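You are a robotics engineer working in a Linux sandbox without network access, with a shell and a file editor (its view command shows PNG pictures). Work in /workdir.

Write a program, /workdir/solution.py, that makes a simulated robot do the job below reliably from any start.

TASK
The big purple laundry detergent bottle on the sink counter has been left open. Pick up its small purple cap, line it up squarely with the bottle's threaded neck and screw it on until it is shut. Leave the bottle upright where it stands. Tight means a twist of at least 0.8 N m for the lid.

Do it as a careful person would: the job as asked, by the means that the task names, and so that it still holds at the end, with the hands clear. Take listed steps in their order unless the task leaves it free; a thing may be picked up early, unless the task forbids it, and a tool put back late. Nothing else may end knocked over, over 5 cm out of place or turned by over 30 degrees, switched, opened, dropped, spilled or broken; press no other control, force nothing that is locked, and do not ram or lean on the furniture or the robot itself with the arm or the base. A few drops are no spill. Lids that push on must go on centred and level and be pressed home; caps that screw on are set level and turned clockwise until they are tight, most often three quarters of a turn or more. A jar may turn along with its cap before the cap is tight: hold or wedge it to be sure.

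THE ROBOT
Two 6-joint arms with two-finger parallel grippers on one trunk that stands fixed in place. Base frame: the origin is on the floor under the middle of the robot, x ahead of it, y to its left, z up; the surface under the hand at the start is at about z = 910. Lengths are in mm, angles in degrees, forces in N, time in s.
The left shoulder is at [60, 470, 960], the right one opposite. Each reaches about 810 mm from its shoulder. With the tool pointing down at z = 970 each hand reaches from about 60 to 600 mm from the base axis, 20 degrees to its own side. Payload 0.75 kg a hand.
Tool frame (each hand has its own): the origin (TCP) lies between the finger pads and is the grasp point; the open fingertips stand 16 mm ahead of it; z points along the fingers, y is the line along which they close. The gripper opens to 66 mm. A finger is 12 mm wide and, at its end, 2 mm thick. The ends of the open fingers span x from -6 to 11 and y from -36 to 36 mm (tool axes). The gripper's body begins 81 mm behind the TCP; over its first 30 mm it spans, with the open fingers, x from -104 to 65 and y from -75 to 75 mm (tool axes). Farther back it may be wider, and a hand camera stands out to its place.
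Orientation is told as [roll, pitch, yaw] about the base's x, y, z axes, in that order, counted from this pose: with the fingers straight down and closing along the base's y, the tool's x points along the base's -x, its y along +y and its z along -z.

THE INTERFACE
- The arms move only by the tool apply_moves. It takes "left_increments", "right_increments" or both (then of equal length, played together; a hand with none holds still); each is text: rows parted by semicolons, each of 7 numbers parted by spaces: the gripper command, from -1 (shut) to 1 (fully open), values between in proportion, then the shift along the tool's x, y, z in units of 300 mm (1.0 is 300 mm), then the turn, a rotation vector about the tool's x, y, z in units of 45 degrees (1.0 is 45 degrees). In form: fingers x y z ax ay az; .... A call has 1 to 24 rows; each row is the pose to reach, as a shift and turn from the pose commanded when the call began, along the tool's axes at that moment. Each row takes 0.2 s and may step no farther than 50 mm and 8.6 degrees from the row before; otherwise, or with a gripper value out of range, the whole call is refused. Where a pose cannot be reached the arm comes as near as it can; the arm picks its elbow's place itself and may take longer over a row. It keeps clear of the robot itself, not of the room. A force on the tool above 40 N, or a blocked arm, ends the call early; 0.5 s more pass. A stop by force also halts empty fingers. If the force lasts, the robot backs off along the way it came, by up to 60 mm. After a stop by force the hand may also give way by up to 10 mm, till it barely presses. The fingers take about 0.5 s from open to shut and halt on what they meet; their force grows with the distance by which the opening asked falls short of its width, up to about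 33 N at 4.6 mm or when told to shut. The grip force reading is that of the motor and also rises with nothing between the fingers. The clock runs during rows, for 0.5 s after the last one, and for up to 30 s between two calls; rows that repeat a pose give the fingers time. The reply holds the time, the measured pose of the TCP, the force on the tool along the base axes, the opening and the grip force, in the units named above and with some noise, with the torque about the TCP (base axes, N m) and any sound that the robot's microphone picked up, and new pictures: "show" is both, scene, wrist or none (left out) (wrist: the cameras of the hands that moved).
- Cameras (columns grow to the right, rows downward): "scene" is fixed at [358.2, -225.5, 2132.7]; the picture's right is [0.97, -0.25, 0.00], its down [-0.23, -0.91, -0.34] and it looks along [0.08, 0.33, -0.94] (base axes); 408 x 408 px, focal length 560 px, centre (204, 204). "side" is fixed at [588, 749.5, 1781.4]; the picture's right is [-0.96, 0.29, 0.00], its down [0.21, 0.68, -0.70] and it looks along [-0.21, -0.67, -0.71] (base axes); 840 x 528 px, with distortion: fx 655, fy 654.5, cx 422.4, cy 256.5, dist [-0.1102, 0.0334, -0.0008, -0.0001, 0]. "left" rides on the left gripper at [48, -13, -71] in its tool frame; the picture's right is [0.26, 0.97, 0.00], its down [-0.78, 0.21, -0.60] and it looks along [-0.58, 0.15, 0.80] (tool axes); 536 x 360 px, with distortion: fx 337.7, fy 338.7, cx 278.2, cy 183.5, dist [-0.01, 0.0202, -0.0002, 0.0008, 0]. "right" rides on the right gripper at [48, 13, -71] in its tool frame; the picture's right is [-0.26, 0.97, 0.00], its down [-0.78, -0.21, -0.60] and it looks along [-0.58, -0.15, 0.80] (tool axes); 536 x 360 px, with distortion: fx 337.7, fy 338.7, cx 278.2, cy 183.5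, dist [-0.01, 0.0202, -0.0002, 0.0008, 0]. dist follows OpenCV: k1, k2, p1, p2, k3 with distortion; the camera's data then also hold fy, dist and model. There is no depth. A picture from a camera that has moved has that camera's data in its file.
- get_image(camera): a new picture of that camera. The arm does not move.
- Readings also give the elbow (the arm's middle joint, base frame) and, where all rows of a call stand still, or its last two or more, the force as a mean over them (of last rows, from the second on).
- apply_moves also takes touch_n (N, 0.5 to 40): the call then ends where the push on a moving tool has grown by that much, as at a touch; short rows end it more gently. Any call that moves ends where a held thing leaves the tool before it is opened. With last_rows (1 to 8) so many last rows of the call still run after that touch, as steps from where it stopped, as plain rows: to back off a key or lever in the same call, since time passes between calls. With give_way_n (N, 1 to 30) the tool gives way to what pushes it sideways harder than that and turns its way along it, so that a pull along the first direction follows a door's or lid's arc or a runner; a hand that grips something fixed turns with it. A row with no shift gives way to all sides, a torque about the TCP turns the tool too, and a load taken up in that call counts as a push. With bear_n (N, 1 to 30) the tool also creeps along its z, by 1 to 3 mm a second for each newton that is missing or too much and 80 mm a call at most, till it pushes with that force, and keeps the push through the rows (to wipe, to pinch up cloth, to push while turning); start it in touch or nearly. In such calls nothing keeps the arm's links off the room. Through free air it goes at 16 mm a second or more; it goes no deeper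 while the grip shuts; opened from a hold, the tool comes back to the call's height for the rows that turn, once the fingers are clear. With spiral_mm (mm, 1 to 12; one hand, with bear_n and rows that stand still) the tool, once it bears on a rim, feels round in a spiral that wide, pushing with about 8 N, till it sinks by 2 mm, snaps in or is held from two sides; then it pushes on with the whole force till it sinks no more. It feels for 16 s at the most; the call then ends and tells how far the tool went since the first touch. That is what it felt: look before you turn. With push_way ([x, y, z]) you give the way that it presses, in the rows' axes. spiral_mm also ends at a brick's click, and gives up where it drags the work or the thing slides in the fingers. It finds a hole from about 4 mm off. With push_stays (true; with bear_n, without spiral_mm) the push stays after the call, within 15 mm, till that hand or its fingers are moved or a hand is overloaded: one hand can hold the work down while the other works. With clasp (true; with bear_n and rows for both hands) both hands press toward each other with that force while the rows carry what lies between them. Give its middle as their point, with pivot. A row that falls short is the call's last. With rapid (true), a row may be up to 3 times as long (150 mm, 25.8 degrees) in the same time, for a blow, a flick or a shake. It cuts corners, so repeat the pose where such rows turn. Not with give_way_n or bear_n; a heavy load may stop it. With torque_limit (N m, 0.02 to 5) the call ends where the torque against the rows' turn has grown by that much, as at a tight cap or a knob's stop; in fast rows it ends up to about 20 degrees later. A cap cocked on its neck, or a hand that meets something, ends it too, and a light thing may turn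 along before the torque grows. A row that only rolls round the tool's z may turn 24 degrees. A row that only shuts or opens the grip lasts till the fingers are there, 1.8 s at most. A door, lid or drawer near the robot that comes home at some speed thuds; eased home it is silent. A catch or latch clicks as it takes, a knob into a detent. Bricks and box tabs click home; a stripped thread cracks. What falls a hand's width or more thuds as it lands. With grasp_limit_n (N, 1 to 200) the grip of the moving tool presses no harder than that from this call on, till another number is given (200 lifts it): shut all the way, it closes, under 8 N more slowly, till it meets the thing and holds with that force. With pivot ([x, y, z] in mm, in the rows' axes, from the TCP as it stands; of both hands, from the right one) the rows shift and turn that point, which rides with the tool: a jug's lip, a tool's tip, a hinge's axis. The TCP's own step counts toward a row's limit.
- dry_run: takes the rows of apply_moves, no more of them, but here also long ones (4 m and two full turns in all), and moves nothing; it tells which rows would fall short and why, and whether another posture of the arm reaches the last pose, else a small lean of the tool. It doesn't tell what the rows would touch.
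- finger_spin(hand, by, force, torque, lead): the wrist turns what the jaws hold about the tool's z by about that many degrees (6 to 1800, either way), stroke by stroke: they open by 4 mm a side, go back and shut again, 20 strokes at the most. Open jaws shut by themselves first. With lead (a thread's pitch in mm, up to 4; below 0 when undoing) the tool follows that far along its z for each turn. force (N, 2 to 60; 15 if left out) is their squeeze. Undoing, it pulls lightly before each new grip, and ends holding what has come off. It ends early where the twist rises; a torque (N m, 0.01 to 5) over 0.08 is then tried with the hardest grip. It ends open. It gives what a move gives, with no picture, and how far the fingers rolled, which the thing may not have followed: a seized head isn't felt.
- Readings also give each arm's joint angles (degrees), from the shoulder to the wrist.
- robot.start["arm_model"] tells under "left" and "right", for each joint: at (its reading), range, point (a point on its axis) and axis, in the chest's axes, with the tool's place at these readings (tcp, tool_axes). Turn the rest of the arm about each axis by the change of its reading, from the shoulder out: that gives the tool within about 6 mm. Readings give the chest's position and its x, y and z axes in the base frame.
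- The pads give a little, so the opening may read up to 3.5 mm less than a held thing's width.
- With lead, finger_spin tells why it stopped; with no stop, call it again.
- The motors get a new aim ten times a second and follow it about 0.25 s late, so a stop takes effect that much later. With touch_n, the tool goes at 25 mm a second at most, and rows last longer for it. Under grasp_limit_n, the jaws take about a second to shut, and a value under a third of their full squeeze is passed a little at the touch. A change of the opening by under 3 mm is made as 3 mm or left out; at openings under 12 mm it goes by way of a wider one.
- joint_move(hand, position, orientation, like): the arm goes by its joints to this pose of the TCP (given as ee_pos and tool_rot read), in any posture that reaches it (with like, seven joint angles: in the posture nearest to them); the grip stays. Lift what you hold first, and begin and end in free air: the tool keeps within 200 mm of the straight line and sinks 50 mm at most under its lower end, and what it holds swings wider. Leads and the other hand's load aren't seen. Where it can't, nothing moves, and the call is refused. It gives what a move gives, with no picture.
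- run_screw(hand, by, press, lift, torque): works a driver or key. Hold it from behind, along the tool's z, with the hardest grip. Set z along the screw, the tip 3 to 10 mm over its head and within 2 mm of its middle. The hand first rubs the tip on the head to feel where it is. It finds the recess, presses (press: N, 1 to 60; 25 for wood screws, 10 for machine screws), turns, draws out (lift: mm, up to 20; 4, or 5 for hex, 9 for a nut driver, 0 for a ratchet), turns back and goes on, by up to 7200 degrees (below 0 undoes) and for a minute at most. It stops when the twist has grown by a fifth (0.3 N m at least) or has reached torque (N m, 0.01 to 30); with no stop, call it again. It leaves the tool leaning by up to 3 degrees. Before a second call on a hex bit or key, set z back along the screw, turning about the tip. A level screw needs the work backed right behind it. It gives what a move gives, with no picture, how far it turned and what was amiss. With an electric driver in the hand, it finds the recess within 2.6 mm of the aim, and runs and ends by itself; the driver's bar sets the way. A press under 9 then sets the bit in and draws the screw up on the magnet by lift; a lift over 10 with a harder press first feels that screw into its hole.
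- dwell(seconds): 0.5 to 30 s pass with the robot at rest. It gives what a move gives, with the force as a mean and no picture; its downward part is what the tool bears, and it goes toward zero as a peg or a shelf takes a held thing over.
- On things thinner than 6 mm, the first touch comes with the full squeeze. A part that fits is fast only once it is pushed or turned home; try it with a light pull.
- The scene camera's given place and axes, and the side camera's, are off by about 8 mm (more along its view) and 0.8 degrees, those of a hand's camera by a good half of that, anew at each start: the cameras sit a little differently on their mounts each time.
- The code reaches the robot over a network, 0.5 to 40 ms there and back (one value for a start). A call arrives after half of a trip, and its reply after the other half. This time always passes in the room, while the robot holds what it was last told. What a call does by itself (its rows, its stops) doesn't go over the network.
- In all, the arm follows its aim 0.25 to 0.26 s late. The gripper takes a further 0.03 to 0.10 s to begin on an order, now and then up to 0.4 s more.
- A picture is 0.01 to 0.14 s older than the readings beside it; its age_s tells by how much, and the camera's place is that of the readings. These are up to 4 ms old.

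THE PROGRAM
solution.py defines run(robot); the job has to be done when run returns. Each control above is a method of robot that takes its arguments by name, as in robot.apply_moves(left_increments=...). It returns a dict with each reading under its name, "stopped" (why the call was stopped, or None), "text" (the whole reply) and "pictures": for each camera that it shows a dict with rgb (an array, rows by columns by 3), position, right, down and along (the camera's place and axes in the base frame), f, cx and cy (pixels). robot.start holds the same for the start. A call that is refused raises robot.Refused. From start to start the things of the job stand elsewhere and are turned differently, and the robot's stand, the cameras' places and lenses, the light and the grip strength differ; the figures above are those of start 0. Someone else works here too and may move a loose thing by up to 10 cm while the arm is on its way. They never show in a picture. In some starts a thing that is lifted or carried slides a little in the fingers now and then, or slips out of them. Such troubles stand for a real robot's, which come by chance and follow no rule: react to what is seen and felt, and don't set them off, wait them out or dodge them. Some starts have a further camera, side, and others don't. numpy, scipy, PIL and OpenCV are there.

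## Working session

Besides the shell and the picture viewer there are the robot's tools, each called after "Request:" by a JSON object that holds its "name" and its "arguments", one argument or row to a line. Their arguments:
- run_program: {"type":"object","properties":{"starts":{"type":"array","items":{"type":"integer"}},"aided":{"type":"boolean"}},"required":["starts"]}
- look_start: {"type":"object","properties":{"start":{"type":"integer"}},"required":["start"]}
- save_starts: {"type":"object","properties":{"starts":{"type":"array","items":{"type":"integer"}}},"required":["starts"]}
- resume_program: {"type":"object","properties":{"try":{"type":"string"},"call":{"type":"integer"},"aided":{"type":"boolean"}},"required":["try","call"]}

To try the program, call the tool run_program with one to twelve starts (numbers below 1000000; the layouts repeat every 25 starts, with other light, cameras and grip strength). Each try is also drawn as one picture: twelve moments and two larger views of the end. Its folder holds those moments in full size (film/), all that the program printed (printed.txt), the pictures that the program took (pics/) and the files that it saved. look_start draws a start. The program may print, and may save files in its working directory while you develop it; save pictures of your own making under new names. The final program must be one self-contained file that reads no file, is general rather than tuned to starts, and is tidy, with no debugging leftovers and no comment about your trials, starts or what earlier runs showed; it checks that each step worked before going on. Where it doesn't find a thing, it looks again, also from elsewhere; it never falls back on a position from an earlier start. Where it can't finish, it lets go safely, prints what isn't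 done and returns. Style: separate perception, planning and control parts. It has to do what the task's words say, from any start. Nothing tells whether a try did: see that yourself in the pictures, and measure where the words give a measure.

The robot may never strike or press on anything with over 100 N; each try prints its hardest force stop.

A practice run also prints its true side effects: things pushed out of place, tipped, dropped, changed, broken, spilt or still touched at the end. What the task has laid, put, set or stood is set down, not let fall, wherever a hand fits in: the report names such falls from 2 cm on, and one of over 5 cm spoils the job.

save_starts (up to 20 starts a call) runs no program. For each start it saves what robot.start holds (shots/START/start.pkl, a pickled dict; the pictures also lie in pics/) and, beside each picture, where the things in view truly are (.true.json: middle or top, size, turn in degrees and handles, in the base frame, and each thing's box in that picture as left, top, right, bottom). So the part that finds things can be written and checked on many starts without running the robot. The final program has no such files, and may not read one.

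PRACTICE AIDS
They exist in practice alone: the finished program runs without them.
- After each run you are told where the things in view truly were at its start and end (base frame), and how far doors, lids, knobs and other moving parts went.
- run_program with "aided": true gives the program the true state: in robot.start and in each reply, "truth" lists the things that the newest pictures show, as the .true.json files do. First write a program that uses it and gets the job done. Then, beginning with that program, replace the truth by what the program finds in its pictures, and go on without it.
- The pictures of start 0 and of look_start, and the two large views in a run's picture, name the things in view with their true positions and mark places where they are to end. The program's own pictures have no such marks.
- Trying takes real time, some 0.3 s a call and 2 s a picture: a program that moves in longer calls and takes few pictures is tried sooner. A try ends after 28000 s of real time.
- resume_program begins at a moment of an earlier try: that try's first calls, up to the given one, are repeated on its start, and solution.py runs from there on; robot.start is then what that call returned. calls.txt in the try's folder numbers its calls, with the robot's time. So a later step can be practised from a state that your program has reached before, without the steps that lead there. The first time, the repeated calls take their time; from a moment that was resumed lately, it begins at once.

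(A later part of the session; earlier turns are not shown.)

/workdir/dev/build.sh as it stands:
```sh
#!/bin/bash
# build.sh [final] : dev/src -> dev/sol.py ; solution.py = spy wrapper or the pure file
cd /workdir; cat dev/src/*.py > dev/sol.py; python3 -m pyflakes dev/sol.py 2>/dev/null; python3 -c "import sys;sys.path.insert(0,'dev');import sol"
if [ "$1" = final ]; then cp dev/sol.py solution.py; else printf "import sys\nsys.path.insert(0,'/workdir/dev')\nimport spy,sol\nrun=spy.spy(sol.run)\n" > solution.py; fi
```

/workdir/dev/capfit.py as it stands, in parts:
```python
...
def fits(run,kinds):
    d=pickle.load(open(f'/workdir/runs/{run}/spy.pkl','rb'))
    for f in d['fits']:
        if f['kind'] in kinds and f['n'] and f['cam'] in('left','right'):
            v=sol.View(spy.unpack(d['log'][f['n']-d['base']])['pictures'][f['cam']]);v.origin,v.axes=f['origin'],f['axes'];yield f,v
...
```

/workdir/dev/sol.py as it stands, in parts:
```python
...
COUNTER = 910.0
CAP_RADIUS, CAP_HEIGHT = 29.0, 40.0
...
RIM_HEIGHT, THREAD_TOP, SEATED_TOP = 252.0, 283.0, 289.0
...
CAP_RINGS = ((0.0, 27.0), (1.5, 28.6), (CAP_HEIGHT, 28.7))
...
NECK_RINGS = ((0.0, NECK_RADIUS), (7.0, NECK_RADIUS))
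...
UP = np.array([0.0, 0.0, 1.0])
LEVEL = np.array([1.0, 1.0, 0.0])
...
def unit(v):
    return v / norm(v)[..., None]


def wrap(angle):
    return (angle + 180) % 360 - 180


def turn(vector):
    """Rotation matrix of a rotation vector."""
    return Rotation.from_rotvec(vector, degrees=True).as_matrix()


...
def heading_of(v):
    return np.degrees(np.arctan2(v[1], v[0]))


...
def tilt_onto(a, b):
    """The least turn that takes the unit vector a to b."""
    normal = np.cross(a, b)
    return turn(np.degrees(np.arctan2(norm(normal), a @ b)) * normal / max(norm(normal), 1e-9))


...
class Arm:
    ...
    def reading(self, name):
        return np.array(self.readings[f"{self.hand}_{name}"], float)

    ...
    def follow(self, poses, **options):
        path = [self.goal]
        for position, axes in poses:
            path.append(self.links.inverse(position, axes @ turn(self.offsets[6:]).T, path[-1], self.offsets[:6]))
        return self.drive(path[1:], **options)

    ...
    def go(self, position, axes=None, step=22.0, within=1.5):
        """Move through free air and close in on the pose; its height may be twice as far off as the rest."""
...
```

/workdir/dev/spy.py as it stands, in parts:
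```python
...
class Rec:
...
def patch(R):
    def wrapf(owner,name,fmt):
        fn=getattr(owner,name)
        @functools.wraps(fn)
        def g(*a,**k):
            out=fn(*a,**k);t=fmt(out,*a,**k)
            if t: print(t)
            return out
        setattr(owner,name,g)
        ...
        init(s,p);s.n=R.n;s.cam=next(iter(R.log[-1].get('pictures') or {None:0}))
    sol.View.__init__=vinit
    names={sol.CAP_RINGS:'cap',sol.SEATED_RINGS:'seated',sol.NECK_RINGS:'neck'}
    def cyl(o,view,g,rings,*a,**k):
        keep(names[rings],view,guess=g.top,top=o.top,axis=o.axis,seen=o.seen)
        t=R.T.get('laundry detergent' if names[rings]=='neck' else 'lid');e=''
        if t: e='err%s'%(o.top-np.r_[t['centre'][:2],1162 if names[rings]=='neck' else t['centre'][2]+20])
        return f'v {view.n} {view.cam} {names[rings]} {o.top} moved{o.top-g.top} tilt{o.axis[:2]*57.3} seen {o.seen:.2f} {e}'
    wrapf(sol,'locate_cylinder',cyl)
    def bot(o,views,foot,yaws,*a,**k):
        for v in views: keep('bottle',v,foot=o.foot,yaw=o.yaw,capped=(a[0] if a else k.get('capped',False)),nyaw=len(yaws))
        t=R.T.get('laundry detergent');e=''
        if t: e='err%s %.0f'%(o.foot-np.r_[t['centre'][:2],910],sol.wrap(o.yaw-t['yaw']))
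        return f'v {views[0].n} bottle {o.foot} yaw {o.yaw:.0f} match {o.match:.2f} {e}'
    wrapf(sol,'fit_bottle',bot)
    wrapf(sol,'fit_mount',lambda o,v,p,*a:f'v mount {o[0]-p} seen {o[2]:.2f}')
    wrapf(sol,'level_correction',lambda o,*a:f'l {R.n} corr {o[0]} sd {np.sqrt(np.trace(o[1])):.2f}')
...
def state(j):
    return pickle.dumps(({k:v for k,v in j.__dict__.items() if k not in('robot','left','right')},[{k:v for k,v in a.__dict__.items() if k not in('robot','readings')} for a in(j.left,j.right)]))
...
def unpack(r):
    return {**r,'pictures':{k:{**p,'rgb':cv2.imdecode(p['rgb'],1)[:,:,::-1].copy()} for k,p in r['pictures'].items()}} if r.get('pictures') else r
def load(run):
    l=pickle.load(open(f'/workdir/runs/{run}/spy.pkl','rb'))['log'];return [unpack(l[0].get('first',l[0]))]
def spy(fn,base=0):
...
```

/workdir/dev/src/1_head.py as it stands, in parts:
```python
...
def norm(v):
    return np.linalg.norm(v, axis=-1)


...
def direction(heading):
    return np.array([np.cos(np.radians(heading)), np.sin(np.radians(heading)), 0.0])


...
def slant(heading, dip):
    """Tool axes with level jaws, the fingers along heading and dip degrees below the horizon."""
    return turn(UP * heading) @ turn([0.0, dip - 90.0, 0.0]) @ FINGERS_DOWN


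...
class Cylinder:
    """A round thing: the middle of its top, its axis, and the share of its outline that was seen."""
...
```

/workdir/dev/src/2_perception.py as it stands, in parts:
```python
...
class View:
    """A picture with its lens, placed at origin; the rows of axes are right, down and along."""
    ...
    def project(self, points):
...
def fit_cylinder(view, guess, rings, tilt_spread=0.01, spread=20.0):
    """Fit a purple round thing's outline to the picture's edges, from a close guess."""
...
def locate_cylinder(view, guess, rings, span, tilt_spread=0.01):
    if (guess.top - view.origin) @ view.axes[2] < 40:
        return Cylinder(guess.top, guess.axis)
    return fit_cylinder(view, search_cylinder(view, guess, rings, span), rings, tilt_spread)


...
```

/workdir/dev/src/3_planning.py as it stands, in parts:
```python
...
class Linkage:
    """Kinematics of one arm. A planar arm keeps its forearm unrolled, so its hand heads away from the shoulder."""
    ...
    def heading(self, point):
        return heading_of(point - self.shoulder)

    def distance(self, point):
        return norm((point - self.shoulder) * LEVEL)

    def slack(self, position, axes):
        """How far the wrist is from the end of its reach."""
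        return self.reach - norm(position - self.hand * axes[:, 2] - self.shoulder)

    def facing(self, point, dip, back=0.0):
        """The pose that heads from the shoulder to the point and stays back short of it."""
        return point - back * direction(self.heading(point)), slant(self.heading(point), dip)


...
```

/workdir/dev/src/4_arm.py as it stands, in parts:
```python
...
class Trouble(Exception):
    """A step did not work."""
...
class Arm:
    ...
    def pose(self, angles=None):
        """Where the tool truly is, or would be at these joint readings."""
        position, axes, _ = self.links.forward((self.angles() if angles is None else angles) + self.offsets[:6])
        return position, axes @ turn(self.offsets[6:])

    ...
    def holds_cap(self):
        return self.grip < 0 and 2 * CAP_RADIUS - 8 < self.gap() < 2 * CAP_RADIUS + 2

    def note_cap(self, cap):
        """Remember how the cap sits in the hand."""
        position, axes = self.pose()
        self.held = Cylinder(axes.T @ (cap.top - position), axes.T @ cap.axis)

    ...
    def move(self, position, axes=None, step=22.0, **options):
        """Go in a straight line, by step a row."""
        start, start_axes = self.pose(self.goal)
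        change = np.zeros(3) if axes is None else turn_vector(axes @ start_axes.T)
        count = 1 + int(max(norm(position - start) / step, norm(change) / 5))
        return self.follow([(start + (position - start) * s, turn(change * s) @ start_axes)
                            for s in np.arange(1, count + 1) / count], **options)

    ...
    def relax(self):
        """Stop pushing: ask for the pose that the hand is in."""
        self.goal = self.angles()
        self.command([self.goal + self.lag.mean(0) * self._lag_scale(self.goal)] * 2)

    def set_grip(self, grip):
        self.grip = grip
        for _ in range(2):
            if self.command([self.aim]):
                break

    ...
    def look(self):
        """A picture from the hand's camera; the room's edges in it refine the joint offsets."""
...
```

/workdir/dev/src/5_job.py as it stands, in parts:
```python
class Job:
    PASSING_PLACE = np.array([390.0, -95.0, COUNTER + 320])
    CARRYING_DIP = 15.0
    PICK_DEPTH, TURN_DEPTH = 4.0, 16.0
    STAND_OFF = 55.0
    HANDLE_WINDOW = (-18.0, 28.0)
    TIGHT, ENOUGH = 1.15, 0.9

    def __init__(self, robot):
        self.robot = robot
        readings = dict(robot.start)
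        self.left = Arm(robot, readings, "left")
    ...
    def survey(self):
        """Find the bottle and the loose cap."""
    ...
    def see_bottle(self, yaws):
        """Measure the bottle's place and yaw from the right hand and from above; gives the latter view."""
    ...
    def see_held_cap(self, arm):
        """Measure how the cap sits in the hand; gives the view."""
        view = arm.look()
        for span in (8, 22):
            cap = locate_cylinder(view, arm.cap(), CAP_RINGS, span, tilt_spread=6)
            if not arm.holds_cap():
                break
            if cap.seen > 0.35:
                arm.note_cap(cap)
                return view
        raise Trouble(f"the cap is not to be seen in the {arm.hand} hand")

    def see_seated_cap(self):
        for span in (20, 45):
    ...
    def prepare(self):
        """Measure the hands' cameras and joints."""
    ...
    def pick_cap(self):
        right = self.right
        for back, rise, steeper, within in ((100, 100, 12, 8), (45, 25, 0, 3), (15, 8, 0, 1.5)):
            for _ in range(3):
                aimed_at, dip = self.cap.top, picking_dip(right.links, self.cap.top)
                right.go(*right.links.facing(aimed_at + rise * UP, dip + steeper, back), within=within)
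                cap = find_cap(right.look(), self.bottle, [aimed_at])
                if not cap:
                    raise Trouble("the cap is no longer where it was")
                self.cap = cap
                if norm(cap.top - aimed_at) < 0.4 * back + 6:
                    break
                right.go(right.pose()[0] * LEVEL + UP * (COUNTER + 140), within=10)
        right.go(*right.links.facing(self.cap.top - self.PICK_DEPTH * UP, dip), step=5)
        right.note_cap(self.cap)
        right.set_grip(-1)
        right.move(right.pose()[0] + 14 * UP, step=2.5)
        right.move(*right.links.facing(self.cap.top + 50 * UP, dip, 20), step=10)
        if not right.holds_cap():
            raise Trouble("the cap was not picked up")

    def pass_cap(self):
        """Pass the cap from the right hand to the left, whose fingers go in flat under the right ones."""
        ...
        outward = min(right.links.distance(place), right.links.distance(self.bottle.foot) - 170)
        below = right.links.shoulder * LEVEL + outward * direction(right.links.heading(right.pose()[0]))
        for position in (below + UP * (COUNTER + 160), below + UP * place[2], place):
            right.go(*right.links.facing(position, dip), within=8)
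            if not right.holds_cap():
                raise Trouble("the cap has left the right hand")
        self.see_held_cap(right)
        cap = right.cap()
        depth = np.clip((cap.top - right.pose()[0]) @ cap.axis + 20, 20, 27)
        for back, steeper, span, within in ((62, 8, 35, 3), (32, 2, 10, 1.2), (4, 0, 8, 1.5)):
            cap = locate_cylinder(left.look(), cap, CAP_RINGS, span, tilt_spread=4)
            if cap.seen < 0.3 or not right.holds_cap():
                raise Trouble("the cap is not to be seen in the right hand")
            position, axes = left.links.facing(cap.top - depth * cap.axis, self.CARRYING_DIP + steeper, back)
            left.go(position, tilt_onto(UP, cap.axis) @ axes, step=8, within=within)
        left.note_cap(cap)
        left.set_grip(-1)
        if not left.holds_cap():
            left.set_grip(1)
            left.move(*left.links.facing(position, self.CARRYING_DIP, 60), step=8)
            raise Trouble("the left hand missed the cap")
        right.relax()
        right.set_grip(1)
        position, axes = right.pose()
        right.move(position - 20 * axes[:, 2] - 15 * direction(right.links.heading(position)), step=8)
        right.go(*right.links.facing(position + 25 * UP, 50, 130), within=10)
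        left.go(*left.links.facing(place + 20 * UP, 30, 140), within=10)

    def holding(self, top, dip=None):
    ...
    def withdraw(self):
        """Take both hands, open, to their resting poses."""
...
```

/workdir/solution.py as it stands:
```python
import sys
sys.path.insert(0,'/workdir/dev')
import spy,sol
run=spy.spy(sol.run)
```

View /workdir/dev/m0.png

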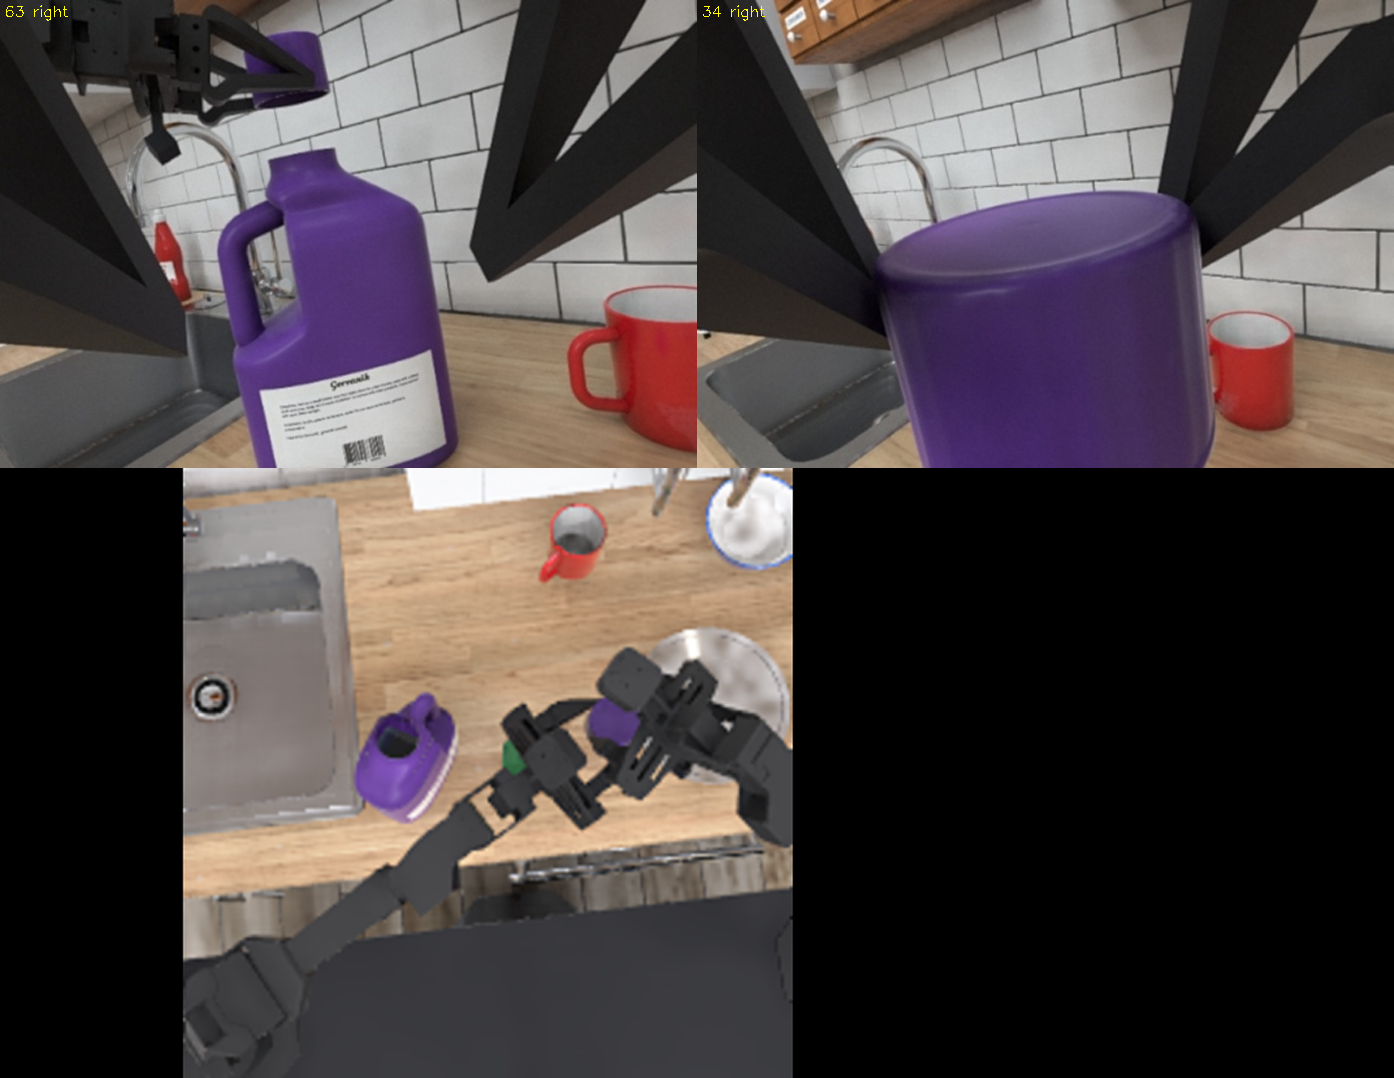

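```bash
cd /workdir; cat dev/capfit.py | head -30; cat > dev/fingergeo.py <<'E'
import sys,pickle,numpy as np,cv2
sys.path.insert(0,'/workdir/dev');import sol,spy,lib
np.set_printoptions(precision=1,suppress=True)
def finger(side,gap):
    P=[]
    for z,x0,x1,t0,t1 in eval(sys.argv[1]):
        P+=[(x,side*(gap/2+t),z) for x in(x0,x1) for t in(t0,t1)]
    return np.array(P)
ims=[]
for run in('024_start7','024_start6'):
    d=pickle.load(open(f'runs/{run}/spy.pkl','rb'))
    fr=[f for f in d['fits'] if f['cam']=='right' and f['kind']=='cap'][-1]
    fl=[f for f in d['fits'] if f['cam']=='left' and f['kind']=='cap'][-1]
    job,arms=pickle.loads([v for (n,k),v in d['states'].items() if k=='seat_cap'][0])
    mo,ma=arms[0]['mount']
    A=(np.linalg.inv(ma)@fl['axes']).T; p=fl['origin']-A@mo
    p=p+fr['top']-fl['top']
    v=sol.View(spy.unpack(d['log'][fr['n']])['pictures']['right']);v.origin,v.axes=fr['origin'],fr['axes']
    S=4;im=cv2.resize((255*(v.rgb/255)**0.55).astype(np.uint8)[:,:,::-1],None,fx=S,fy=S,interpolation=cv2.INTER_CUBIC)
    for s in(-1,1):
        P=finger(s,56);px=(v.project(P@A.T+p)+0.5)*S
        for k in range(4):
            cv2.polylines(im,[px[k::4].astype(np.int32)],False,(0,255,255) if s<0 else (0,255,0),1)
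        for k in range(0,len(P),4): cv2.polylines(im,[px[k:k+4][[0,1,3,2]].astype(np.int32)],True,(0,255,255) if s<0 else (0,255,0),1)
    c=((v.project(p-50*A[:,2])+.5)*S).astype(int);im=cv2.copyMakeBorder(im,400,400,400,400,0)
    ims.append(im[c[1]+400-230:c[1]+400+230,c[0]+400-350:c[0]+400+350][::-1,::-1])
    print(A.T@(v.origin-p))
cv2.imwrite('dev/m0.png',np.hstack(ims))
E
python3 dev/fingergeo.py "((16.4,-2.6,7,0,2),(-14,-7.5,13.6,0,14.4),(-60,-15,23.6,0,33))"
```

```text
import sys,pickle,numpy as np,cv2
sys.path.insert(0,'/workdir/dev');import sol,spy
from scipy.optimize import least_squares
np.set_printoptions(precision=2,suppress=True,linewidth=200)
def fits(run,kinds):
    d=pickle.load(open(f'/workdir/runs/{run}/spy.pkl','rb'))
    for f in d['fits']:
        if f['kind'] in kinds and f['n'] and f['cam'] in('left','right'):
            v=sol.View(spy.unpack(d['log'][f['n']-d['base']])['pictures'][f['cam']]);v.origin,v.axes=f['origin'],f['axes'];yield f,v
if __name__=='__main__':
    ims=[]
    for run in('022_start0','022_start4'):
        for f,v in fits(run,('cap',)):
            if f['cam']=='left' and f['n']>55 and len(ims)<4 and f['n'] in (63,72,70,60,85):
                im=cv2.resize(v.rgb[:,:,::-1],None,fx=3,fy=3,interpolation=cv2.INTER_CUBIC);im=np.clip(im*1.8,0,255).astype(np.uint8)
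                P=v.project(sol.ring_points(f['top'],f['axis'],sol.CAP_RINGS))
                for p in P: cv2.circle(im,tuple(np.round(p*3+1).astype(int)),1,(0,255,0),-1)
                c=(P.mean(0)*3).astype(int);im=cv2.copyMakeBorder(im,400,400,400,400,0)[c[1]:c[1]+800,c[0]:c[0]+800][::-1,::-1];ims.append(im)
    cv2.imwrite('/workdir/dev/m0.png',np.hstack([ims[0],ims[-1]]))
[  81.5 -331.8  -69.4]
[  89.9 -345.9  -95.4]
```

View /workdir/dev/m0.png

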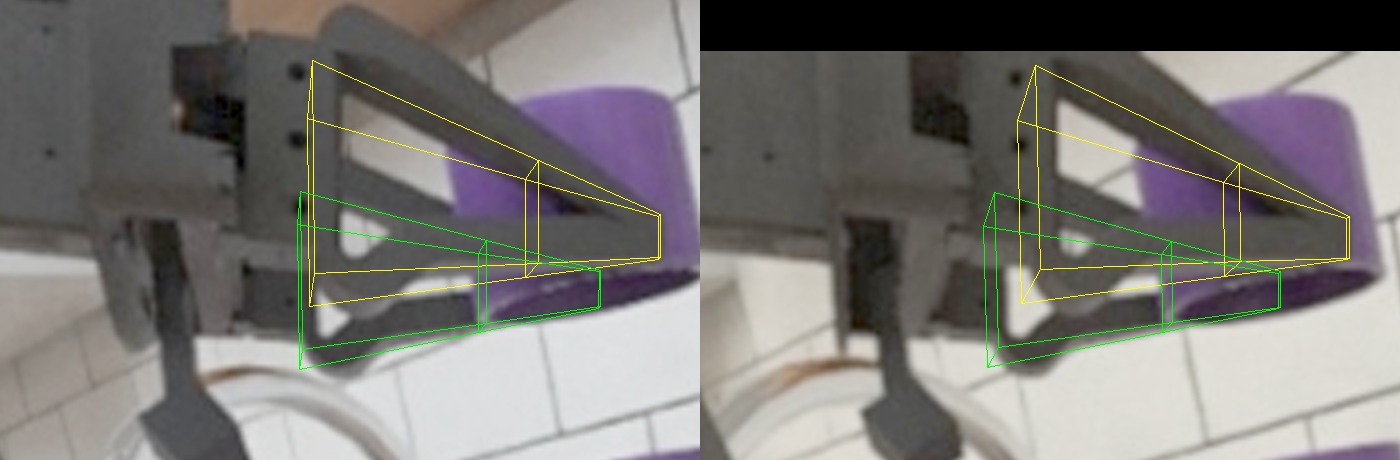

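```bash
cd /workdir; cat > dev/clear.py <<'E'
import sys,numpy as np
sys.path.insert(0,'/workdir/dev');import sol,pickle
from scipy.optimize import linprog,minimize
def finger(side,gap):
    P=[]
    for z,x0,x1,t0,t1 in((17,-3,7.5,0,2),(-52,-27,28,0,30),(-81,-27,28,0,40)):
        P+=[(x,side*(gap/2+t),z) for x in(x0,x1) for t in(t0,t1)]
    return np.array(P)
def box(x,y,z): return np.array([(a,b,c) for a in x for b in y for c in z],float)
BODY=[box((-32,32),(-75,75),(-81,-111)),box((-106,-30),(-25,25),(-70,-111)),box((30,65),(-25,25),(-62,-90))]
def need(dr,dl,th,sr=0,sl=0,gr=66,gl=66):
    """least depth difference (left below right) without contact"""
    R=sol.slant(0,dr);L=sol.slant(-th,dl);best=-99
    for a in(-1,1):
        for b in(-1,1):
            A=finger(a,gr)@R.T-sr*sol.direction(0);B=finger(b,gl)@L.T-sl*sol.direction(-th);n=len(A)
            r=linprog(np.r_[A[:,2],-B[:,2]],A_eq=np.r_[np.c_[A[:,:2].T,-B[:,:2].T],[[1]*n+[0]*n,[0]*n+[1]*n]],b_eq=[0,0,1,1])
            if r.success: best=max(best,-r.fun)
    return best
from scipy.optimize import nnls
def dist(A,B):
    D=(A[:,None]-B[None]).reshape(-1,3);w=nnls(np.r_[D.T,1e4*np.ones((1,len(D)))],np.r_[0,0,0,1e4],maxiter=5000)[0];return np.linalg.norm(w@D)
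def gaps(dr,dl,th,diff,sr=0,sl=0,gr=66,gl=66):
    R=sol.slant(0,dr);L=sol.slant(-th,dl)
    As=[p@R.T-sr*sol.direction(0) for p in[finger(-1,gr),finger(1,gr)]+BODY];Bs=[p@L.T-sl*sol.direction(-th)-diff*sol.UP for p in[finger(-1,gl),finger(1,gl)]+BODY]
    M=np.array([[dist(a,b) for b in Bs] for a in As]);f=M[:2,:2].min();M[:2,:2]=99
    return round(f,1),round(M.min(),1)
if __name__=='__main__':
    for dr in(50,56,62,70,80):
        print(dr,[round(need(dr,15,t,0,4,66,56),1) for t in(80,90,100,110,120)],'back5',[round(need(dr,15,t,5,4,66,56),1) for t in(80,90,100,110,120)],[gaps(dr,15,t,23,4,4) for t in(80,90,100,110)])
    st=pickle.load(open('/workdir/shots/0/start.pkl','rb'));Lk=sol.Linkage(st,'right',True);LL=sol.Linkage(st,'left',True)
    for D in(510,560,600,650,694): 
        p=Lk.shoulder*sol.LEVEL+[D,0,946];print(D,next(d for d in range(90,30,-1) if Lk.slack(*Lk.facing(p,d))>12),end='; ')
    print(Lk.hand,Lk.reach)
    for P in([390,-95,1230],[450,-95,1230],[500,-60,1230],[530,-50,1200],[530,-50,1150],[530,-50,1100]):
        P=np.array(P,float);print(P,'sep %.0f'%(Lk.heading(P)-LL.heading(P)),'R %.0f L %.0f'%(Lk.distance(P),LL.distance(P)),'maxdip',next((d for d in range(90,0,-1) if Lk.slack(*Lk.facing(P,d))>8),0),'left slack %.0f'%LL.slack(*LL.facing(P,15)))
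E
python3 dev/clear.py
```

```text
50 [32.4, 36.3, 37.5, 37.5, 37.7] back5 [35.3, 39.0, 39.0, 38.9, 38.9] [(np.float64(0.0), np.float64(0.0)), (np.float64(0.0), np.float64(0.0)), (np.float64(0.0), np.float64(0.0)), (np.float64(0.0), np.float64(9.8))]
56 [27.5, 33.0, 35.4, 36.2, 37.1] back5 [31.3, 36.5, 37.6, 38.2, 38.8] [(np.float64(0.0), np.float64(0.0)), (np.float64(0.0), np.float64(0.0)), (np.float64(0.0), np.float64(0.0)), (np.float64(0.0), np.float64(4.9))]
62 [21.8, 29.3, 33.1, 34.9, 36.5] back5 [26.6, 33.7, 36.0, 37.5, 38.7] [(np.float64(1.5), np.float64(0.0)), (np.float64(0.0), np.float64(0.0)), (np.float64(0.0), np.float64(0.0)), (np.float64(0.0), np.float64(0.0))]
70 [12.1, 23.4, 29.8, 33.2, 35.8] back5 [18.7, 29.2, 33.9, 36.7, 38.9] [(np.float64(7.3), np.float64(0.0)), (np.float64(0.5), np.float64(0.0)), (np.float64(0.0), np.float64(0.0)), (np.float64(0.0), np.float64(0.0))]
80 [-5.2, 12.6, 24.6, 30.7, 35.2] back5 [4.9, 21.5, 30.7, 35.9, 39.6] [(np.float64(13.4), np.float64(0.0)), (np.float64(5.9), np.float64(0.0)), (np.float64(0.2), np.float64(0.0)), (np.float64(0.0), np.float64(0.0))]
510 90; 560 88; 600 77; 650 63; 694 50; 199.7043314502718 595.8035720604785
[ 390.  -95. 1230.] sep 108 R 499 L 654 maxdip 57 left slack 33
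[ 450.  -95. 1230.] sep 99 R 541 L 687 maxdip 49 left slack 6
[ 500.  -60. 1230.] sep 93 R 601 L 689 maxdip 36 left slack 5
[ 530.  -50. 1200.] sep 90 R 630 L 701 maxdip 35 left slack 10
[ 530.  -50. 1150.] sep 90 R 630 L 701 maxdip 44 left slack 33
[ 530.  -50. 1100.] sep 90 R 630 L 701 maxdip 51 left slack 53
```

```bash
cd /workdir
cat > dev/t5.py <<'E'
import sys,pickle,numpy as np
sys.path.insert(0,'/workdir/dev');import sol,capfit
np.set_printoptions(precision=1,suppress=True,linewidth=200)
for s in (0,1,3,5,6,7):
    run=f'024_start{s}';d=pickle.load(open(f'runs/{run}/spy.pkl','rb'));n0=[n for n,k in d['states'] if k=='seat_cap'][0]
    prior=None;k=0
    for f,v in capfit.fits(run,('cap',)):
        if f['n']>n0 and f['cam']=='left' and k<4:
            k+=1
            g=sol.Cylinder(f['guess'],f['axis'] if prior is None else v.axes.T@prior)
            c=sol.fit_cylinder(v,g,sol.CAP_RINGS,3);prior=v.axes@c.axis
            print(s,f['n'],'search %.2f'%f['seen'],v.axes@(f['top']-v.origin),v.axes@f['axis']*57.3,'direct %.2f'%c.seen,v.axes@(c.top-v.origin),v.axes@c.axis*57.3)
E
python3 dev/t5.py; python3 - <<'E'
import pickle
d=pickle.load(open('/workdir/runs/024_start2/spy.pkl','rb'));print(d['log'][38]['T'])
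E
```

```text
0 65 search 0.61 [-3.7 14.6 95.9] [-13.5  52.2  19.4] direct 0.61 [-3.7 14.6 95.8] [-13.5  52.2  19.3]
0 67 search 0.61 [-3.6 14.7 96. ] [-13.5  52.2  19.5] direct 0.62 [-3.6 14.7 96.1] [-13.5  52.1  19.5]
0 69 search 0.53 [-3.7 14.7 96.1] [-13.5  52.1  19.7] direct 0.51 [-3.7 14.7 96.2] [-13.5  52.1  19.7]
0 72 search 0.42 [-4.2 16.9 96.2] [-14.1  53.7  14.1] direct 0.47 [-3.6 14.8 96.2] [-13.4  52.1  19.6]
1 50 search 0.70 [ -8.1  23.1 100.8] [-11.8  51.7  21.7] direct 0.73 [ -8.1  23.1 100.9] [-11.8  51.7  21.8]
1 52 search 0.72 [ -8.2  23.  100.9] [-11.8  51.7  21.8] direct 0.72 [ -8.2  23.  100.9] [-11.8  51.7  21.8]
1 54 search 0.68 [ -8.2  23.1 101. ] [-11.7  51.6  21.9] direct 0.68 [ -8.1  23.1 101.1] [-11.7  51.6  22. ]
1 59 search 0.69 [ -8.3  23.1 101.3] [-11.7  51.5  22.2] direct 0.69 [ -8.3  23.1 101.4] [-11.7  51.5  22.2]
3 52 search 0.72 [ -9.4  19.8 103.9] [-11.5  51.8  21.6] direct 0.73 [ -9.3  19.8 103.9] [-11.5  51.8  21.6]
3 54 search 0.72 [ -9.4  19.8 104. ] [-11.5  51.8  21.6] direct 0.72 [ -9.4  19.8 104. ] [-11.4  51.8  21.6]
3 56 search 0.72 [ -9.4  19.8 103.8] [-11.5  51.8  21.6] direct 0.71 [ -9.4  19.8 103.9] [-11.5  51.8  21.7]
3 60 search 0.70 [ -9.4  19.9 103.8] [-11.5  51.8  21.6] direct 0.68 [ -9.4  19.9 103.8] [-11.5  51.8  21.6]
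5 58 search 0.69 [ -6.8  15.  101. ] [-12.8  50.6  23.7] direct 0.69 [ -6.8  15.  101. ] [-12.7  50.6  23.7]
5 63 search 0.67 [ -6.8  15.  100.9] [-12.8  50.6  23.7] direct 0.65 [ -6.8  15.  101. ] [-12.8  50.6  23.7]
5 67 search 0.49 [ -7.3  14.9 100. ] [-13.9  50.5  23.2] direct 0.50 [ -7.3  14.9 100.1] [-13.8  50.5  23.2]
5 73 search 0.47 [ -7.3  14.9 100.2] [-14.   50.4  23.3] direct 0.50 [ -7.3  14.9 100.2] [-14.   50.4  23.3]
6 59 search 0.66 [ -4.9  26.1 105.7] [-12.4  50.9  23.3] direct 0.67 [ -4.8  26.1 105.7] [-12.3  50.8  23.4]
6 61 search 0.71 [ -4.9  26.1 105.6] [-12.3  50.9  23.2] direct 0.72 [ -4.9  26.1 105.7] [-12.3  50.9  23.3]
6 63 search 0.65 [ -4.9  26.2 105.8] [-12.2  50.8  23.6] direct 0.64 [ -4.9  26.3 105.8] [-12.2  50.8  23.6]
6 69 search 0.71 [ -4.9  26.2 105.8] [-12.2  50.8  23.6] direct 0.70 [ -4.9  26.2 105.8] [-12.2  50.8  23.6]
7 56 search 0.74 [ -6.9  20.7 106.5] [-13.6  50.8  22.7] direct 0.78 [ -6.9  20.7 106.6] [-13.6  50.8  22.8]
7 58 search 0.72 [ -6.9  20.7 106.5] [-13.6  50.8  22.7] direct 0.72 [ -6.9  20.7 106.6] [-13.6  50.8  22.8]
7 60 search 0.69 [ -6.9  20.8 106.8] [-13.6  50.7  23.1] direct 0.71 [ -6.9  20.8 106.9] [-13.7  50.6  23.2]
7 62 search 0.74 [ -7.   20.7 106.3] [-13.5  50.9  22.6] direct 0.76 [ -6.9  20.8 106.6] [-13.5  50.8  22.9]
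{'laundry detergent': {'name': 'laundry detergent', 'centre': [416.0, 144.0, 1051.0], 'size': [165.0, 92.0, 283.0], 'yaw': -33.0, 'tilt': 0, 'foot_top_z': [910.0, 1193.0], 'handles': [[472.0, 107.0, 1073.0]]}, 'lid': {'name': 'lid', 'centre': [390.0, -102.0, 1219.0], 'size': [58.0, 58.0, 40.0], 'yaw': 100.0, 'tilt': 0, 'foot_top_z': [1199.0, 1239.0]}}
```

```bash
cd /workdir; python3 - <<'E'
import re
p='dev/src/5_job.py';s=open(p).read()
s=s.replace("PICK_DEPTH, TURN_DEPTH = 4.0, 16.0","PICK_DEPTH, TURN_DEPTH = -3.0, 16.0")
s=s.replace('''        view = arm.look()
        for span in (8, 22):
            cap = locate_cylinder(view, arm.cap(), CAP_RINGS, span, tilt_spread=6)
            if not arm.holds_cap():
                break
            if cap.seen > 0.35:
                arm.note_cap(cap)
                return view
        raise Trouble(f"the cap is not to be seen in the {arm.hand} hand")
''','''        view = arm.look()
        cap = fit_cylinder(view, arm.cap(), CAP_RINGS, tilt_spread=4)
        for span in (8, 22):
            if cap.seen < 0.55:
                other = locate_cylinder(view, arm.cap(), CAP_RINGS, span, tilt_spread=6)
                cap = other if other.seen > cap.seen + 0.05 else cap
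        if cap.seen < 0.25 or not arm.holds_cap():
            raise Trouble(f"the cap is not to be seen in the {arm.hand} hand")
        arm.note_cap(cap)
        return view
''')
s=s.replace("right.go(*right.links.facing(self.cap.top - self.PICK_DEPTH * UP, dip), step=5)","right.go(*right.links.facing(self.cap.top - self.PICK_DEPTH * UP, dip), step=5, within=1.2)")
s=s.replace("depth = np.clip((cap.top - right.pose()[0]) @ cap.axis + 20, 20, 27)","depth = np.clip((cap.top - right.pose()[0]) @ cap.axis + 30, 24, 28)")
s=s.replace("((62, 8, 35, 3), (32, 2, 10, 1.2), (4, 0, 8, 1.5))","((62, 8, 35, 3), (32, 2, 10, 1.2), (6, 0, 8, 1.2))")
s=s.replace('''        right.relax()
        right.set_grip(1)
        position, axes = right.pose()
        right.move(position - 20 * axes[:, 2] - 15 * direction(right.links.heading(position)), step=8)
        right.go(*right.links.facing(position + 25 * UP, 50, 130), within=10)
        left.go(*left.links.facing(place + 20 * UP, 30, 140), within=10)
''','''        right.set_grip(0.88)
        position, axes = right.pose()
        right.move(position - 12 * axes[:, 2], step=4)
        left.move(left.pose()[0] - 25 * UP, step=6)
        left.go(*left.links.facing(place - 45 * UP, self.CARRYING_DIP, 70), step=12, within=10)
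        right.set_grip(1)
        right.go(*right.links.facing(position + 10 * UP, 50, 130), within=10)
        left.go(*left.links.facing(place + 20 * UP, 30, 140), within=10)
''')
open(p,'w').write(s)
p='dev/spy.py';s=open(p).read()
s=s.replace("    wrapf(sol,'locate_cylinder',cyl)","    wrapf(sol,'fit_cylinder',cyl)")
open(p,'w').write(s)
E
grep -n "fit_cylinder\|locate_cyl" dev/spy.py; python3 - <<'E'
import sys,pickle,numpy as np
sys.path.insert(0,'/workdir/dev');import sol,spy
for s in(2,6,7):
    d=pickle.load(open(f'/workdir/runs/024_start{s}/spy.pkl','rb'));st=spy.load(f'024_start{s}')[0];L=sol.Linkage(st,'left',True)
    print(s,L.distance(np.array(d['log'][0]['truth'][[t['name'] for t in d['log'][0]['truth']].index('laundry detergent')]['centre'])))
E
```

```text
53:    wrapf(sol,'fit_cylinder',cyl)
2 482.7131653477042
6 661.342127797708
7 638.8652596596562
```

```bash
cd /workdir; python3 - <<'E'
p='dev/src/5_job.py';s=open(p).read()
s=s.replace('''        right.move(position - 12 * axes[:, 2], step=4)
        left.move(left.pose()[0] - 25 * UP, step=6)
        left.go(*left.links.facing(place - 45 * UP, self.CARRYING_DIP, 70), step=12, within=10)
        right.set_grip(1)
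        right.go(*right.links.facing(position + 10 * UP, 50, 130), within=10)
''','''        right.move(position - 25 * axes[:, 2], step=6, hold=0)
        right.go(*right.links.facing(position + 45 * UP, dip - 8, 35), step=10, within=5)
        right.go(*right.links.facing(position + 45 * UP, 42, 130), within=10)
        right.set_grip(1)
''')
open(p,'w').write(s)
E
bash dev/build.sh; cat > dev/exp_hook.py <<'E'
import sys
sys.path.insert(0,'/workdir/dev')
import spy,sol,numpy as np
from sol import *
def pose(j,mouth,roll=0,pitch=0):
    left=j.left;h=left.links.heading(mouth)
    axes=slant(h,15);axes=tilt_onto(axes@left.held.axis,UP)@axes
    axes=turn(direction(h+90)*pitch)@axes@turn([0,0,roll])
    return mouth-axes@(left.held.top-CAP_HEIGHT*left.held.axis),axes
def mouth(j):
    c=j.left.cap();return c.top-CAP_HEIGHT*c.axis
def neck(j,guess):
    left=j.left
    for back,rise,span in((130,14,35),(80,10,10)):
        p=left.links.facing(guess.top+rise*UP,0,back)[0]
        left.go(*pose(j,p),within=3)
        guess=locate_cylinder(j.see_held_cap(left),guess,NECK_RINGS,span)
    return guess
def truth(R,j,tag):
    R.get_image(camera='right');l,b=R.T['lid'],R.T['laundry detergent']
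    d=np.array(l['centre'])-np.r_[b['centre'][:2],1213];h=j.left.links.heading(np.array(b['centre']))
    print('>>',tag,'out %.1f left %.1f up %.0f tilt %s'%(d@direction(h),d@direction(h+90),d[2],l['tilt']),'bottle',b['centre'],b['tilt'],'F',j.left.reading('force').round())
def f(R):
    j=sol.Job(R);j.survey();j.prepare();j.withdraw();j.survey();j.pick_cap();j.pass_cap()
    left=j.left;j.see_held_cap(left);j.see_bottle(np.arange(0,360,10));R.states[R.n,'exp']=spy.state(j)
    n=Cylinder(j.bottle.foot*LEVEL+UP*(COUNTER+RIM_HEIGHT))
    for mode,e,dl in(('roll',0,5),('roll',4,5),('roll',-4,5),('pitch',0,5),('pitch',4,5),('pitch',-4,5)):
        n=neck(j,n);T=n.top+UP*(THREAD_TOP-RIM_HEIGHT);h=left.links.heading(T)
        k=dict(roll=15) if mode=='roll' else dict(pitch=12)
        a=pose(j,T,**k)[1]@left.held.axis;low=unit(a*LEVEL);across=np.cross(UP,low)
        print('>> trial',mode,e,dl,'low',round(wrap(heading_of(low)-h)),'held',left.held.top.round(1),(left.held.axis*57.3).round(1))
        left.go(*pose(j,T+20*UP-70*direction(h)),within=4)
        T=T+e*across
        left.go(*pose(j,T+dl*low+14*UP,**k),step=12,within=1.5);truth(R,j,'above')
        left.move(*pose(j,T+dl*low-6*UP,**k),step=3,loaded=True);truth(R,j,'down %s'%(mouth(j)-T).round(1))
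        left.move(*pose(j,T-2*low-8*UP,**k),step=1.5,loaded=True);truth(R,j,'pulled %s'%(mouth(j)-T).round(1))
        left.follow([pose(j,T-(8+8*s)*UP-2*low*(1-s),**{q:v*(1-s) for q,v in k.items()}) for s in np.linspace(0,1,9)[1:]],loaded=True);truth(R,j,'level %s'%(mouth(j)-T).round(1))
        left.move(left.pose()[0]+UP*35,step=5,loaded=True);truth(R,j,'lifted')
        left.go(*pose(j,T+20*UP-100*direction(h)),within=6)
run=spy.spy(f)
E
cp dev/exp_hook.py solution.py
```

```text
(no output)
```

Request:
{"name": "run_program", "arguments": {
  "starts": [0,2,5,6,7,14],
  "aided": true
}}

```text
start 0: the program ran to its end; ended at 210 s after 154 calls; force stops 0; side effects: detergent/cap is still touched; picture: runs/025_start0/film.png
truly, at the start (base frame, mm): laundry detergent middle [541.0, 192.0, 1051.0], turned -33.0 degrees; dish cloth middle [530.0, -640.0, 911.0], its own corners [[709.0, -767.0, 911.0], [660.0, -471.0, 911.0], [359.0, -515.0, 911.0], [411.0, -814.0, 911.0]], 100% lying open; dinner plate middle [510.0, -250.0, 920.0], turned 90.0 degrees
truly, at the end (base frame, mm): laundry detergent middle [534.0, 197.0, 1051.0], turned -33.0 degrees; lid middle [451.0, 239.0, 1225.0], turned 124.0 degrees; sponge middle [450.0, 20.0, 926.0]; dinner plate middle [510.0, -250.0, 920.0], turned 90.0 degrees; mug middle [758.0, -66.0, 958.0], turned 130.0 degrees
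truly, parts that move: tap spout turns from 0 (shut) to 60 (open) degrees: 0 at the start, 0 to 0 on the way, 0 at the end; candles drawer slides from 0 (shut) to 95 (open) mm: 0 at the start, 0 to 0 on the way, 0 at the end

start 2: the program ran to its end; ended at 212 s after 153 calls; force stops 0; side effects: detergent/cap is still touched; picture: runs/025_start2/film.png
truly, at the start (base frame, mm): laundry detergent middle [416.0, 144.0, 1051.0], turned -33.0 degrees; dinner plate middle [460.0, -300.0, 920.0], turned 90.0 degrees; dish cloth middle [480.0, -690.0, 911.0], its own corners [[659.0, -817.0, 911.0], [610.0, -521.0, 911.0], [309.0, -565.0, 911.0], [361.0, -864.0, 911.0]], 100% lying open; tap spout middle [739.0, 495.0, 1182.0], turned to 0.0 degrees (shut 0.0, open 60.0)
truly, at the end (base frame, mm): laundry detergent middle [416.0, 149.0, 1051.0], turned -38.0 degrees; lid middle [340.0, 207.0, 1233.0], turned 116.0 degrees; sponge middle [400.0, -30.0, 926.0]; dishwasher program dial middle [280.0, -160.0, 777.0], turned to 0.0 degrees (shut 0.0, open 240.0); dinner plate middle [460.0, -300.0, 920.0], turned 90.0 degrees
truly, parts that move: tap spout turns from 0 (shut) to 60 (open) degrees: 0 at the start, 0 to 0 on the way, 0 at the end; dishwasher program dial turns from 0 (shut) to 240 (open) degrees: 0 at the start, 0 to 0 on the way, 0 at the end

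start 5: the program ran to its end; ended at 210 s after 150 calls; force stops 0; side effects: detergent/cap is still touched; picture: runs/025_start5/film.png
truly, at the start (base frame, mm): laundry detergent middle [502.0, 111.0, 1052.0], turned 37.0 degrees; dinner plate middle [460.0, -350.0, 920.0], turned 90.0 degrees; dish cloth middle [480.0, -740.0, 911.0], its own corners [[659.0, -867.0, 911.0], [610.0, -571.0, 911.0], [309.0, -615.0, 911.0], [361.0, -914.0, 911.0]], 100% lying open; tap spout middle [739.0, 445.0, 1182.0], turned to 0.0 degrees (shut 0.0, open 60.0); lid middle [520.0, -150.0, 930.0], turned 90.0 degrees
truly, at the end (base frame, mm): laundry detergent middle [502.0, 111.0, 1052.0], turned 37.0 degrees; lid middle [394.0, 162.0, 1227.0], turned 110.0 degrees; sponge middle [400.0, -80.0, 926.0]; dishwasher power button middle [289.0, -150.0, 771.0], slid to -0.0 (shut 0.0, open 2.0); dinner plate middle [460.0, -350.0, 920.0], turned 90.0 degrees; dishwasher program dial middle [280.0, -210.0, 777.0], turned to 0.0 degrees (shut 0.0, open 240.0); mug middle [708.0, -166.0, 958.0], turned 130.0 degrees; tap spout middle [739.0, 445.0, 1182.0], turned to 0.0 degrees (shut 0.0, open 60.0)
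truly, parts that move: tap spout turns from 0 (shut) to 60 (open) degrees: 0 at the start, 0 to 0 on the way, 0 at the end; dishwasher program dial turns from 0 (shut) to 240 (open) degrees: 0 at the start, 0 to 0 on the way, 0 at the end; dishwasher power button slides from 0 (shut) to 2 (open) mm: -0 at the start, -0 to -0 on the way, -0 at the end; candles drawer slides from 0 (shut) to 95 (open) mm: -0 at the start, -0 to -0 on the way, -0 at the end

start 6: the program ran to its end; ended at 217 s after 160 calls; force stops 0; side effects: detergent/cap is still touched; picture: runs/025_start6/film.png
truly, at the start (base frame, mm): laundry detergent middle [637.0, 147.0, 1051.0], turned 117.0 degrees; dinner plate middle [460.0, -300.0, 920.0], turned 90.0 degrees; dish cloth middle [480.0, -690.0, 911.0], its own corners [[659.0, -817.0, 911.0], [610.0, -521.0, 911.0], [309.0, -565.0, 911.0], [361.0, -864.0, 911.0]], 100% lying open; tap spout middle [739.0, 495.0, 1182.0], turned to 0.0 degrees (shut 0.0, open 60.0)
truly, at the end (base frame, mm): laundry detergent middle [637.0, 148.0, 1051.0], turned 119.0 degrees; lid middle [553.0, 191.0, 1233.0], turned 130.0 degrees; sponge middle [400.0, -30.0, 926.0]; dinner plate middle [460.0, -300.0, 920.0], turned 90.0 degrees; mug middle [708.0, -116.0, 958.0], turned 130.0 degrees; tap spout middle [739.0, 495.0, 1182.0], turned to 0.0 degrees (shut 0.0, open 60.0); candles drawer middle [796.0, 265.0, 1500.0], slid to -0.0 (shut 0.0, open 95.0); bouillon drawer middle [796.0, 415.0, 1500.0], slid to 0.0 (shut 0.0, open 95.0); tap lever middle [817.0, 435.0, 982.0], turned to 0.0 degrees (shut 0.0, open 40.0); ginger drawer middle [796.0, 265.0, 1592.0], slid to 0.0 (shut 0.0, open 95.0)
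truly, parts that move: tap spout turns from 0 (shut) to 60 (open) degrees: 0 at the start, 0 to 0 on the way, 0 at the end; candles drawer slides from 0 (shut) to 95 (open) mm: -0 at the start, -0 to -0 on the way, -0 at the end; tap lever turns from 0 (shut) to 40 (open) degrees: 0 at the start, 0 to 0 on the way, 0 at the end; bouillon drawer slides from 0 (shut) to 95 (open) mm: 0 at the start, 0 to 0 on the way, 0 at the end; ginger drawer slides from 0 (shut) to 95 (open) mm: 0 at the start, 0 to 0 on the way, 0 at the end

start 7: the program ran to its end; ended at 222 s after 165 calls; force stops 0; side effects: detergent/cap is still touched; picture: runs/025_start7/film.png
truly, at the start (base frame, mm): laundry detergent middle [624.0, 170.0, 1051.0], turned 139.0 degrees; dish cloth middle [530.0, -590.0, 911.0], its own corners [[709.0, -717.0, 911.0], [660.0, -421.0, 911.0], [359.0, -465.0, 911.0], [411.0, -764.0, 911.0]], 100% lying open; dinner plate middle [510.0, -200.0, 920.0], turned 90.0 degrees; kitchen roll middle [650.0, -710.0, 1026.0], turned 90.0 degrees
truly, at the end (base frame, mm): laundry detergent middle [618.0, 174.0, 1051.0], turned 140.0 degrees; lid middle [532.0, 213.0, 1230.0], turned 125.0 degrees; sponge middle [450.0, 70.0, 926.0]; dinner plate middle [510.0, -200.0, 920.0], turned 90.0 degrees; mug middle [758.0, -16.0, 958.0], turned 130.0 degrees
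truly, parts that move: tap spout turns from 0 (shut) to 60 (open) degrees: 0 at the start, 0 to 0 on the way, 0 at the end; candles drawer slides from 0 (shut) to 95 (open) mm: 0 at the start, 0 to 0 on the way, 0 at the end

start 14: the program ran to its end; ended at 217 s after 162 calls; force stops 0; side effects: detergent/cap is still touched; picture: runs/025_start14/film.png
truly, at the start (base frame, mm): laundry detergent middle [601.0, 119.0, 1051.0], turned 56.0 degrees; dish cloth middle [480.0, -640.0, 911.0], its own corners [[659.0, -767.0, 911.0], [610.0, -471.0, 911.0], [309.0, -515.0, 911.0], [361.0, -814.0, 911.0]], 100% lying open; dinner plate middle [460.0, -250.0, 920.0], turned 90.0 degrees; kitchen roll middle [600.0, -760.0, 1026.0], turned 90.0 degrees; tap spout middle [739.0, 545.0, 1182.0], turned to 0.0 degrees (shut 0.0, open 60.0)
truly, at the end (base frame, mm): laundry detergent middle [601.0, 119.0, 1051.0], turned 56.0 degrees; lid middle [515.0, 170.0, 1235.0], turned 122.0 degrees; sponge middle [400.0, 20.0, 926.0]; dinner plate middle [460.0, -250.0, 920.0], turned 90.0 degrees; mug middle [708.0, -66.0, 958.0], turned 130.0 degrees; tap spout middle [739.0, 545.0, 1182.0], turned to 0.0 degrees (shut 0.0, open 60.0)
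truly, parts that move: tap spout turns from 0 (shut) to 60 (open) degrees: 0 at the start, 0 to 0 on the way, 0 at the end; candles drawer slides from 0 (shut) to 95 (open) mm: -0 at the start, -0 to -0 on the way, -0 at the end
```

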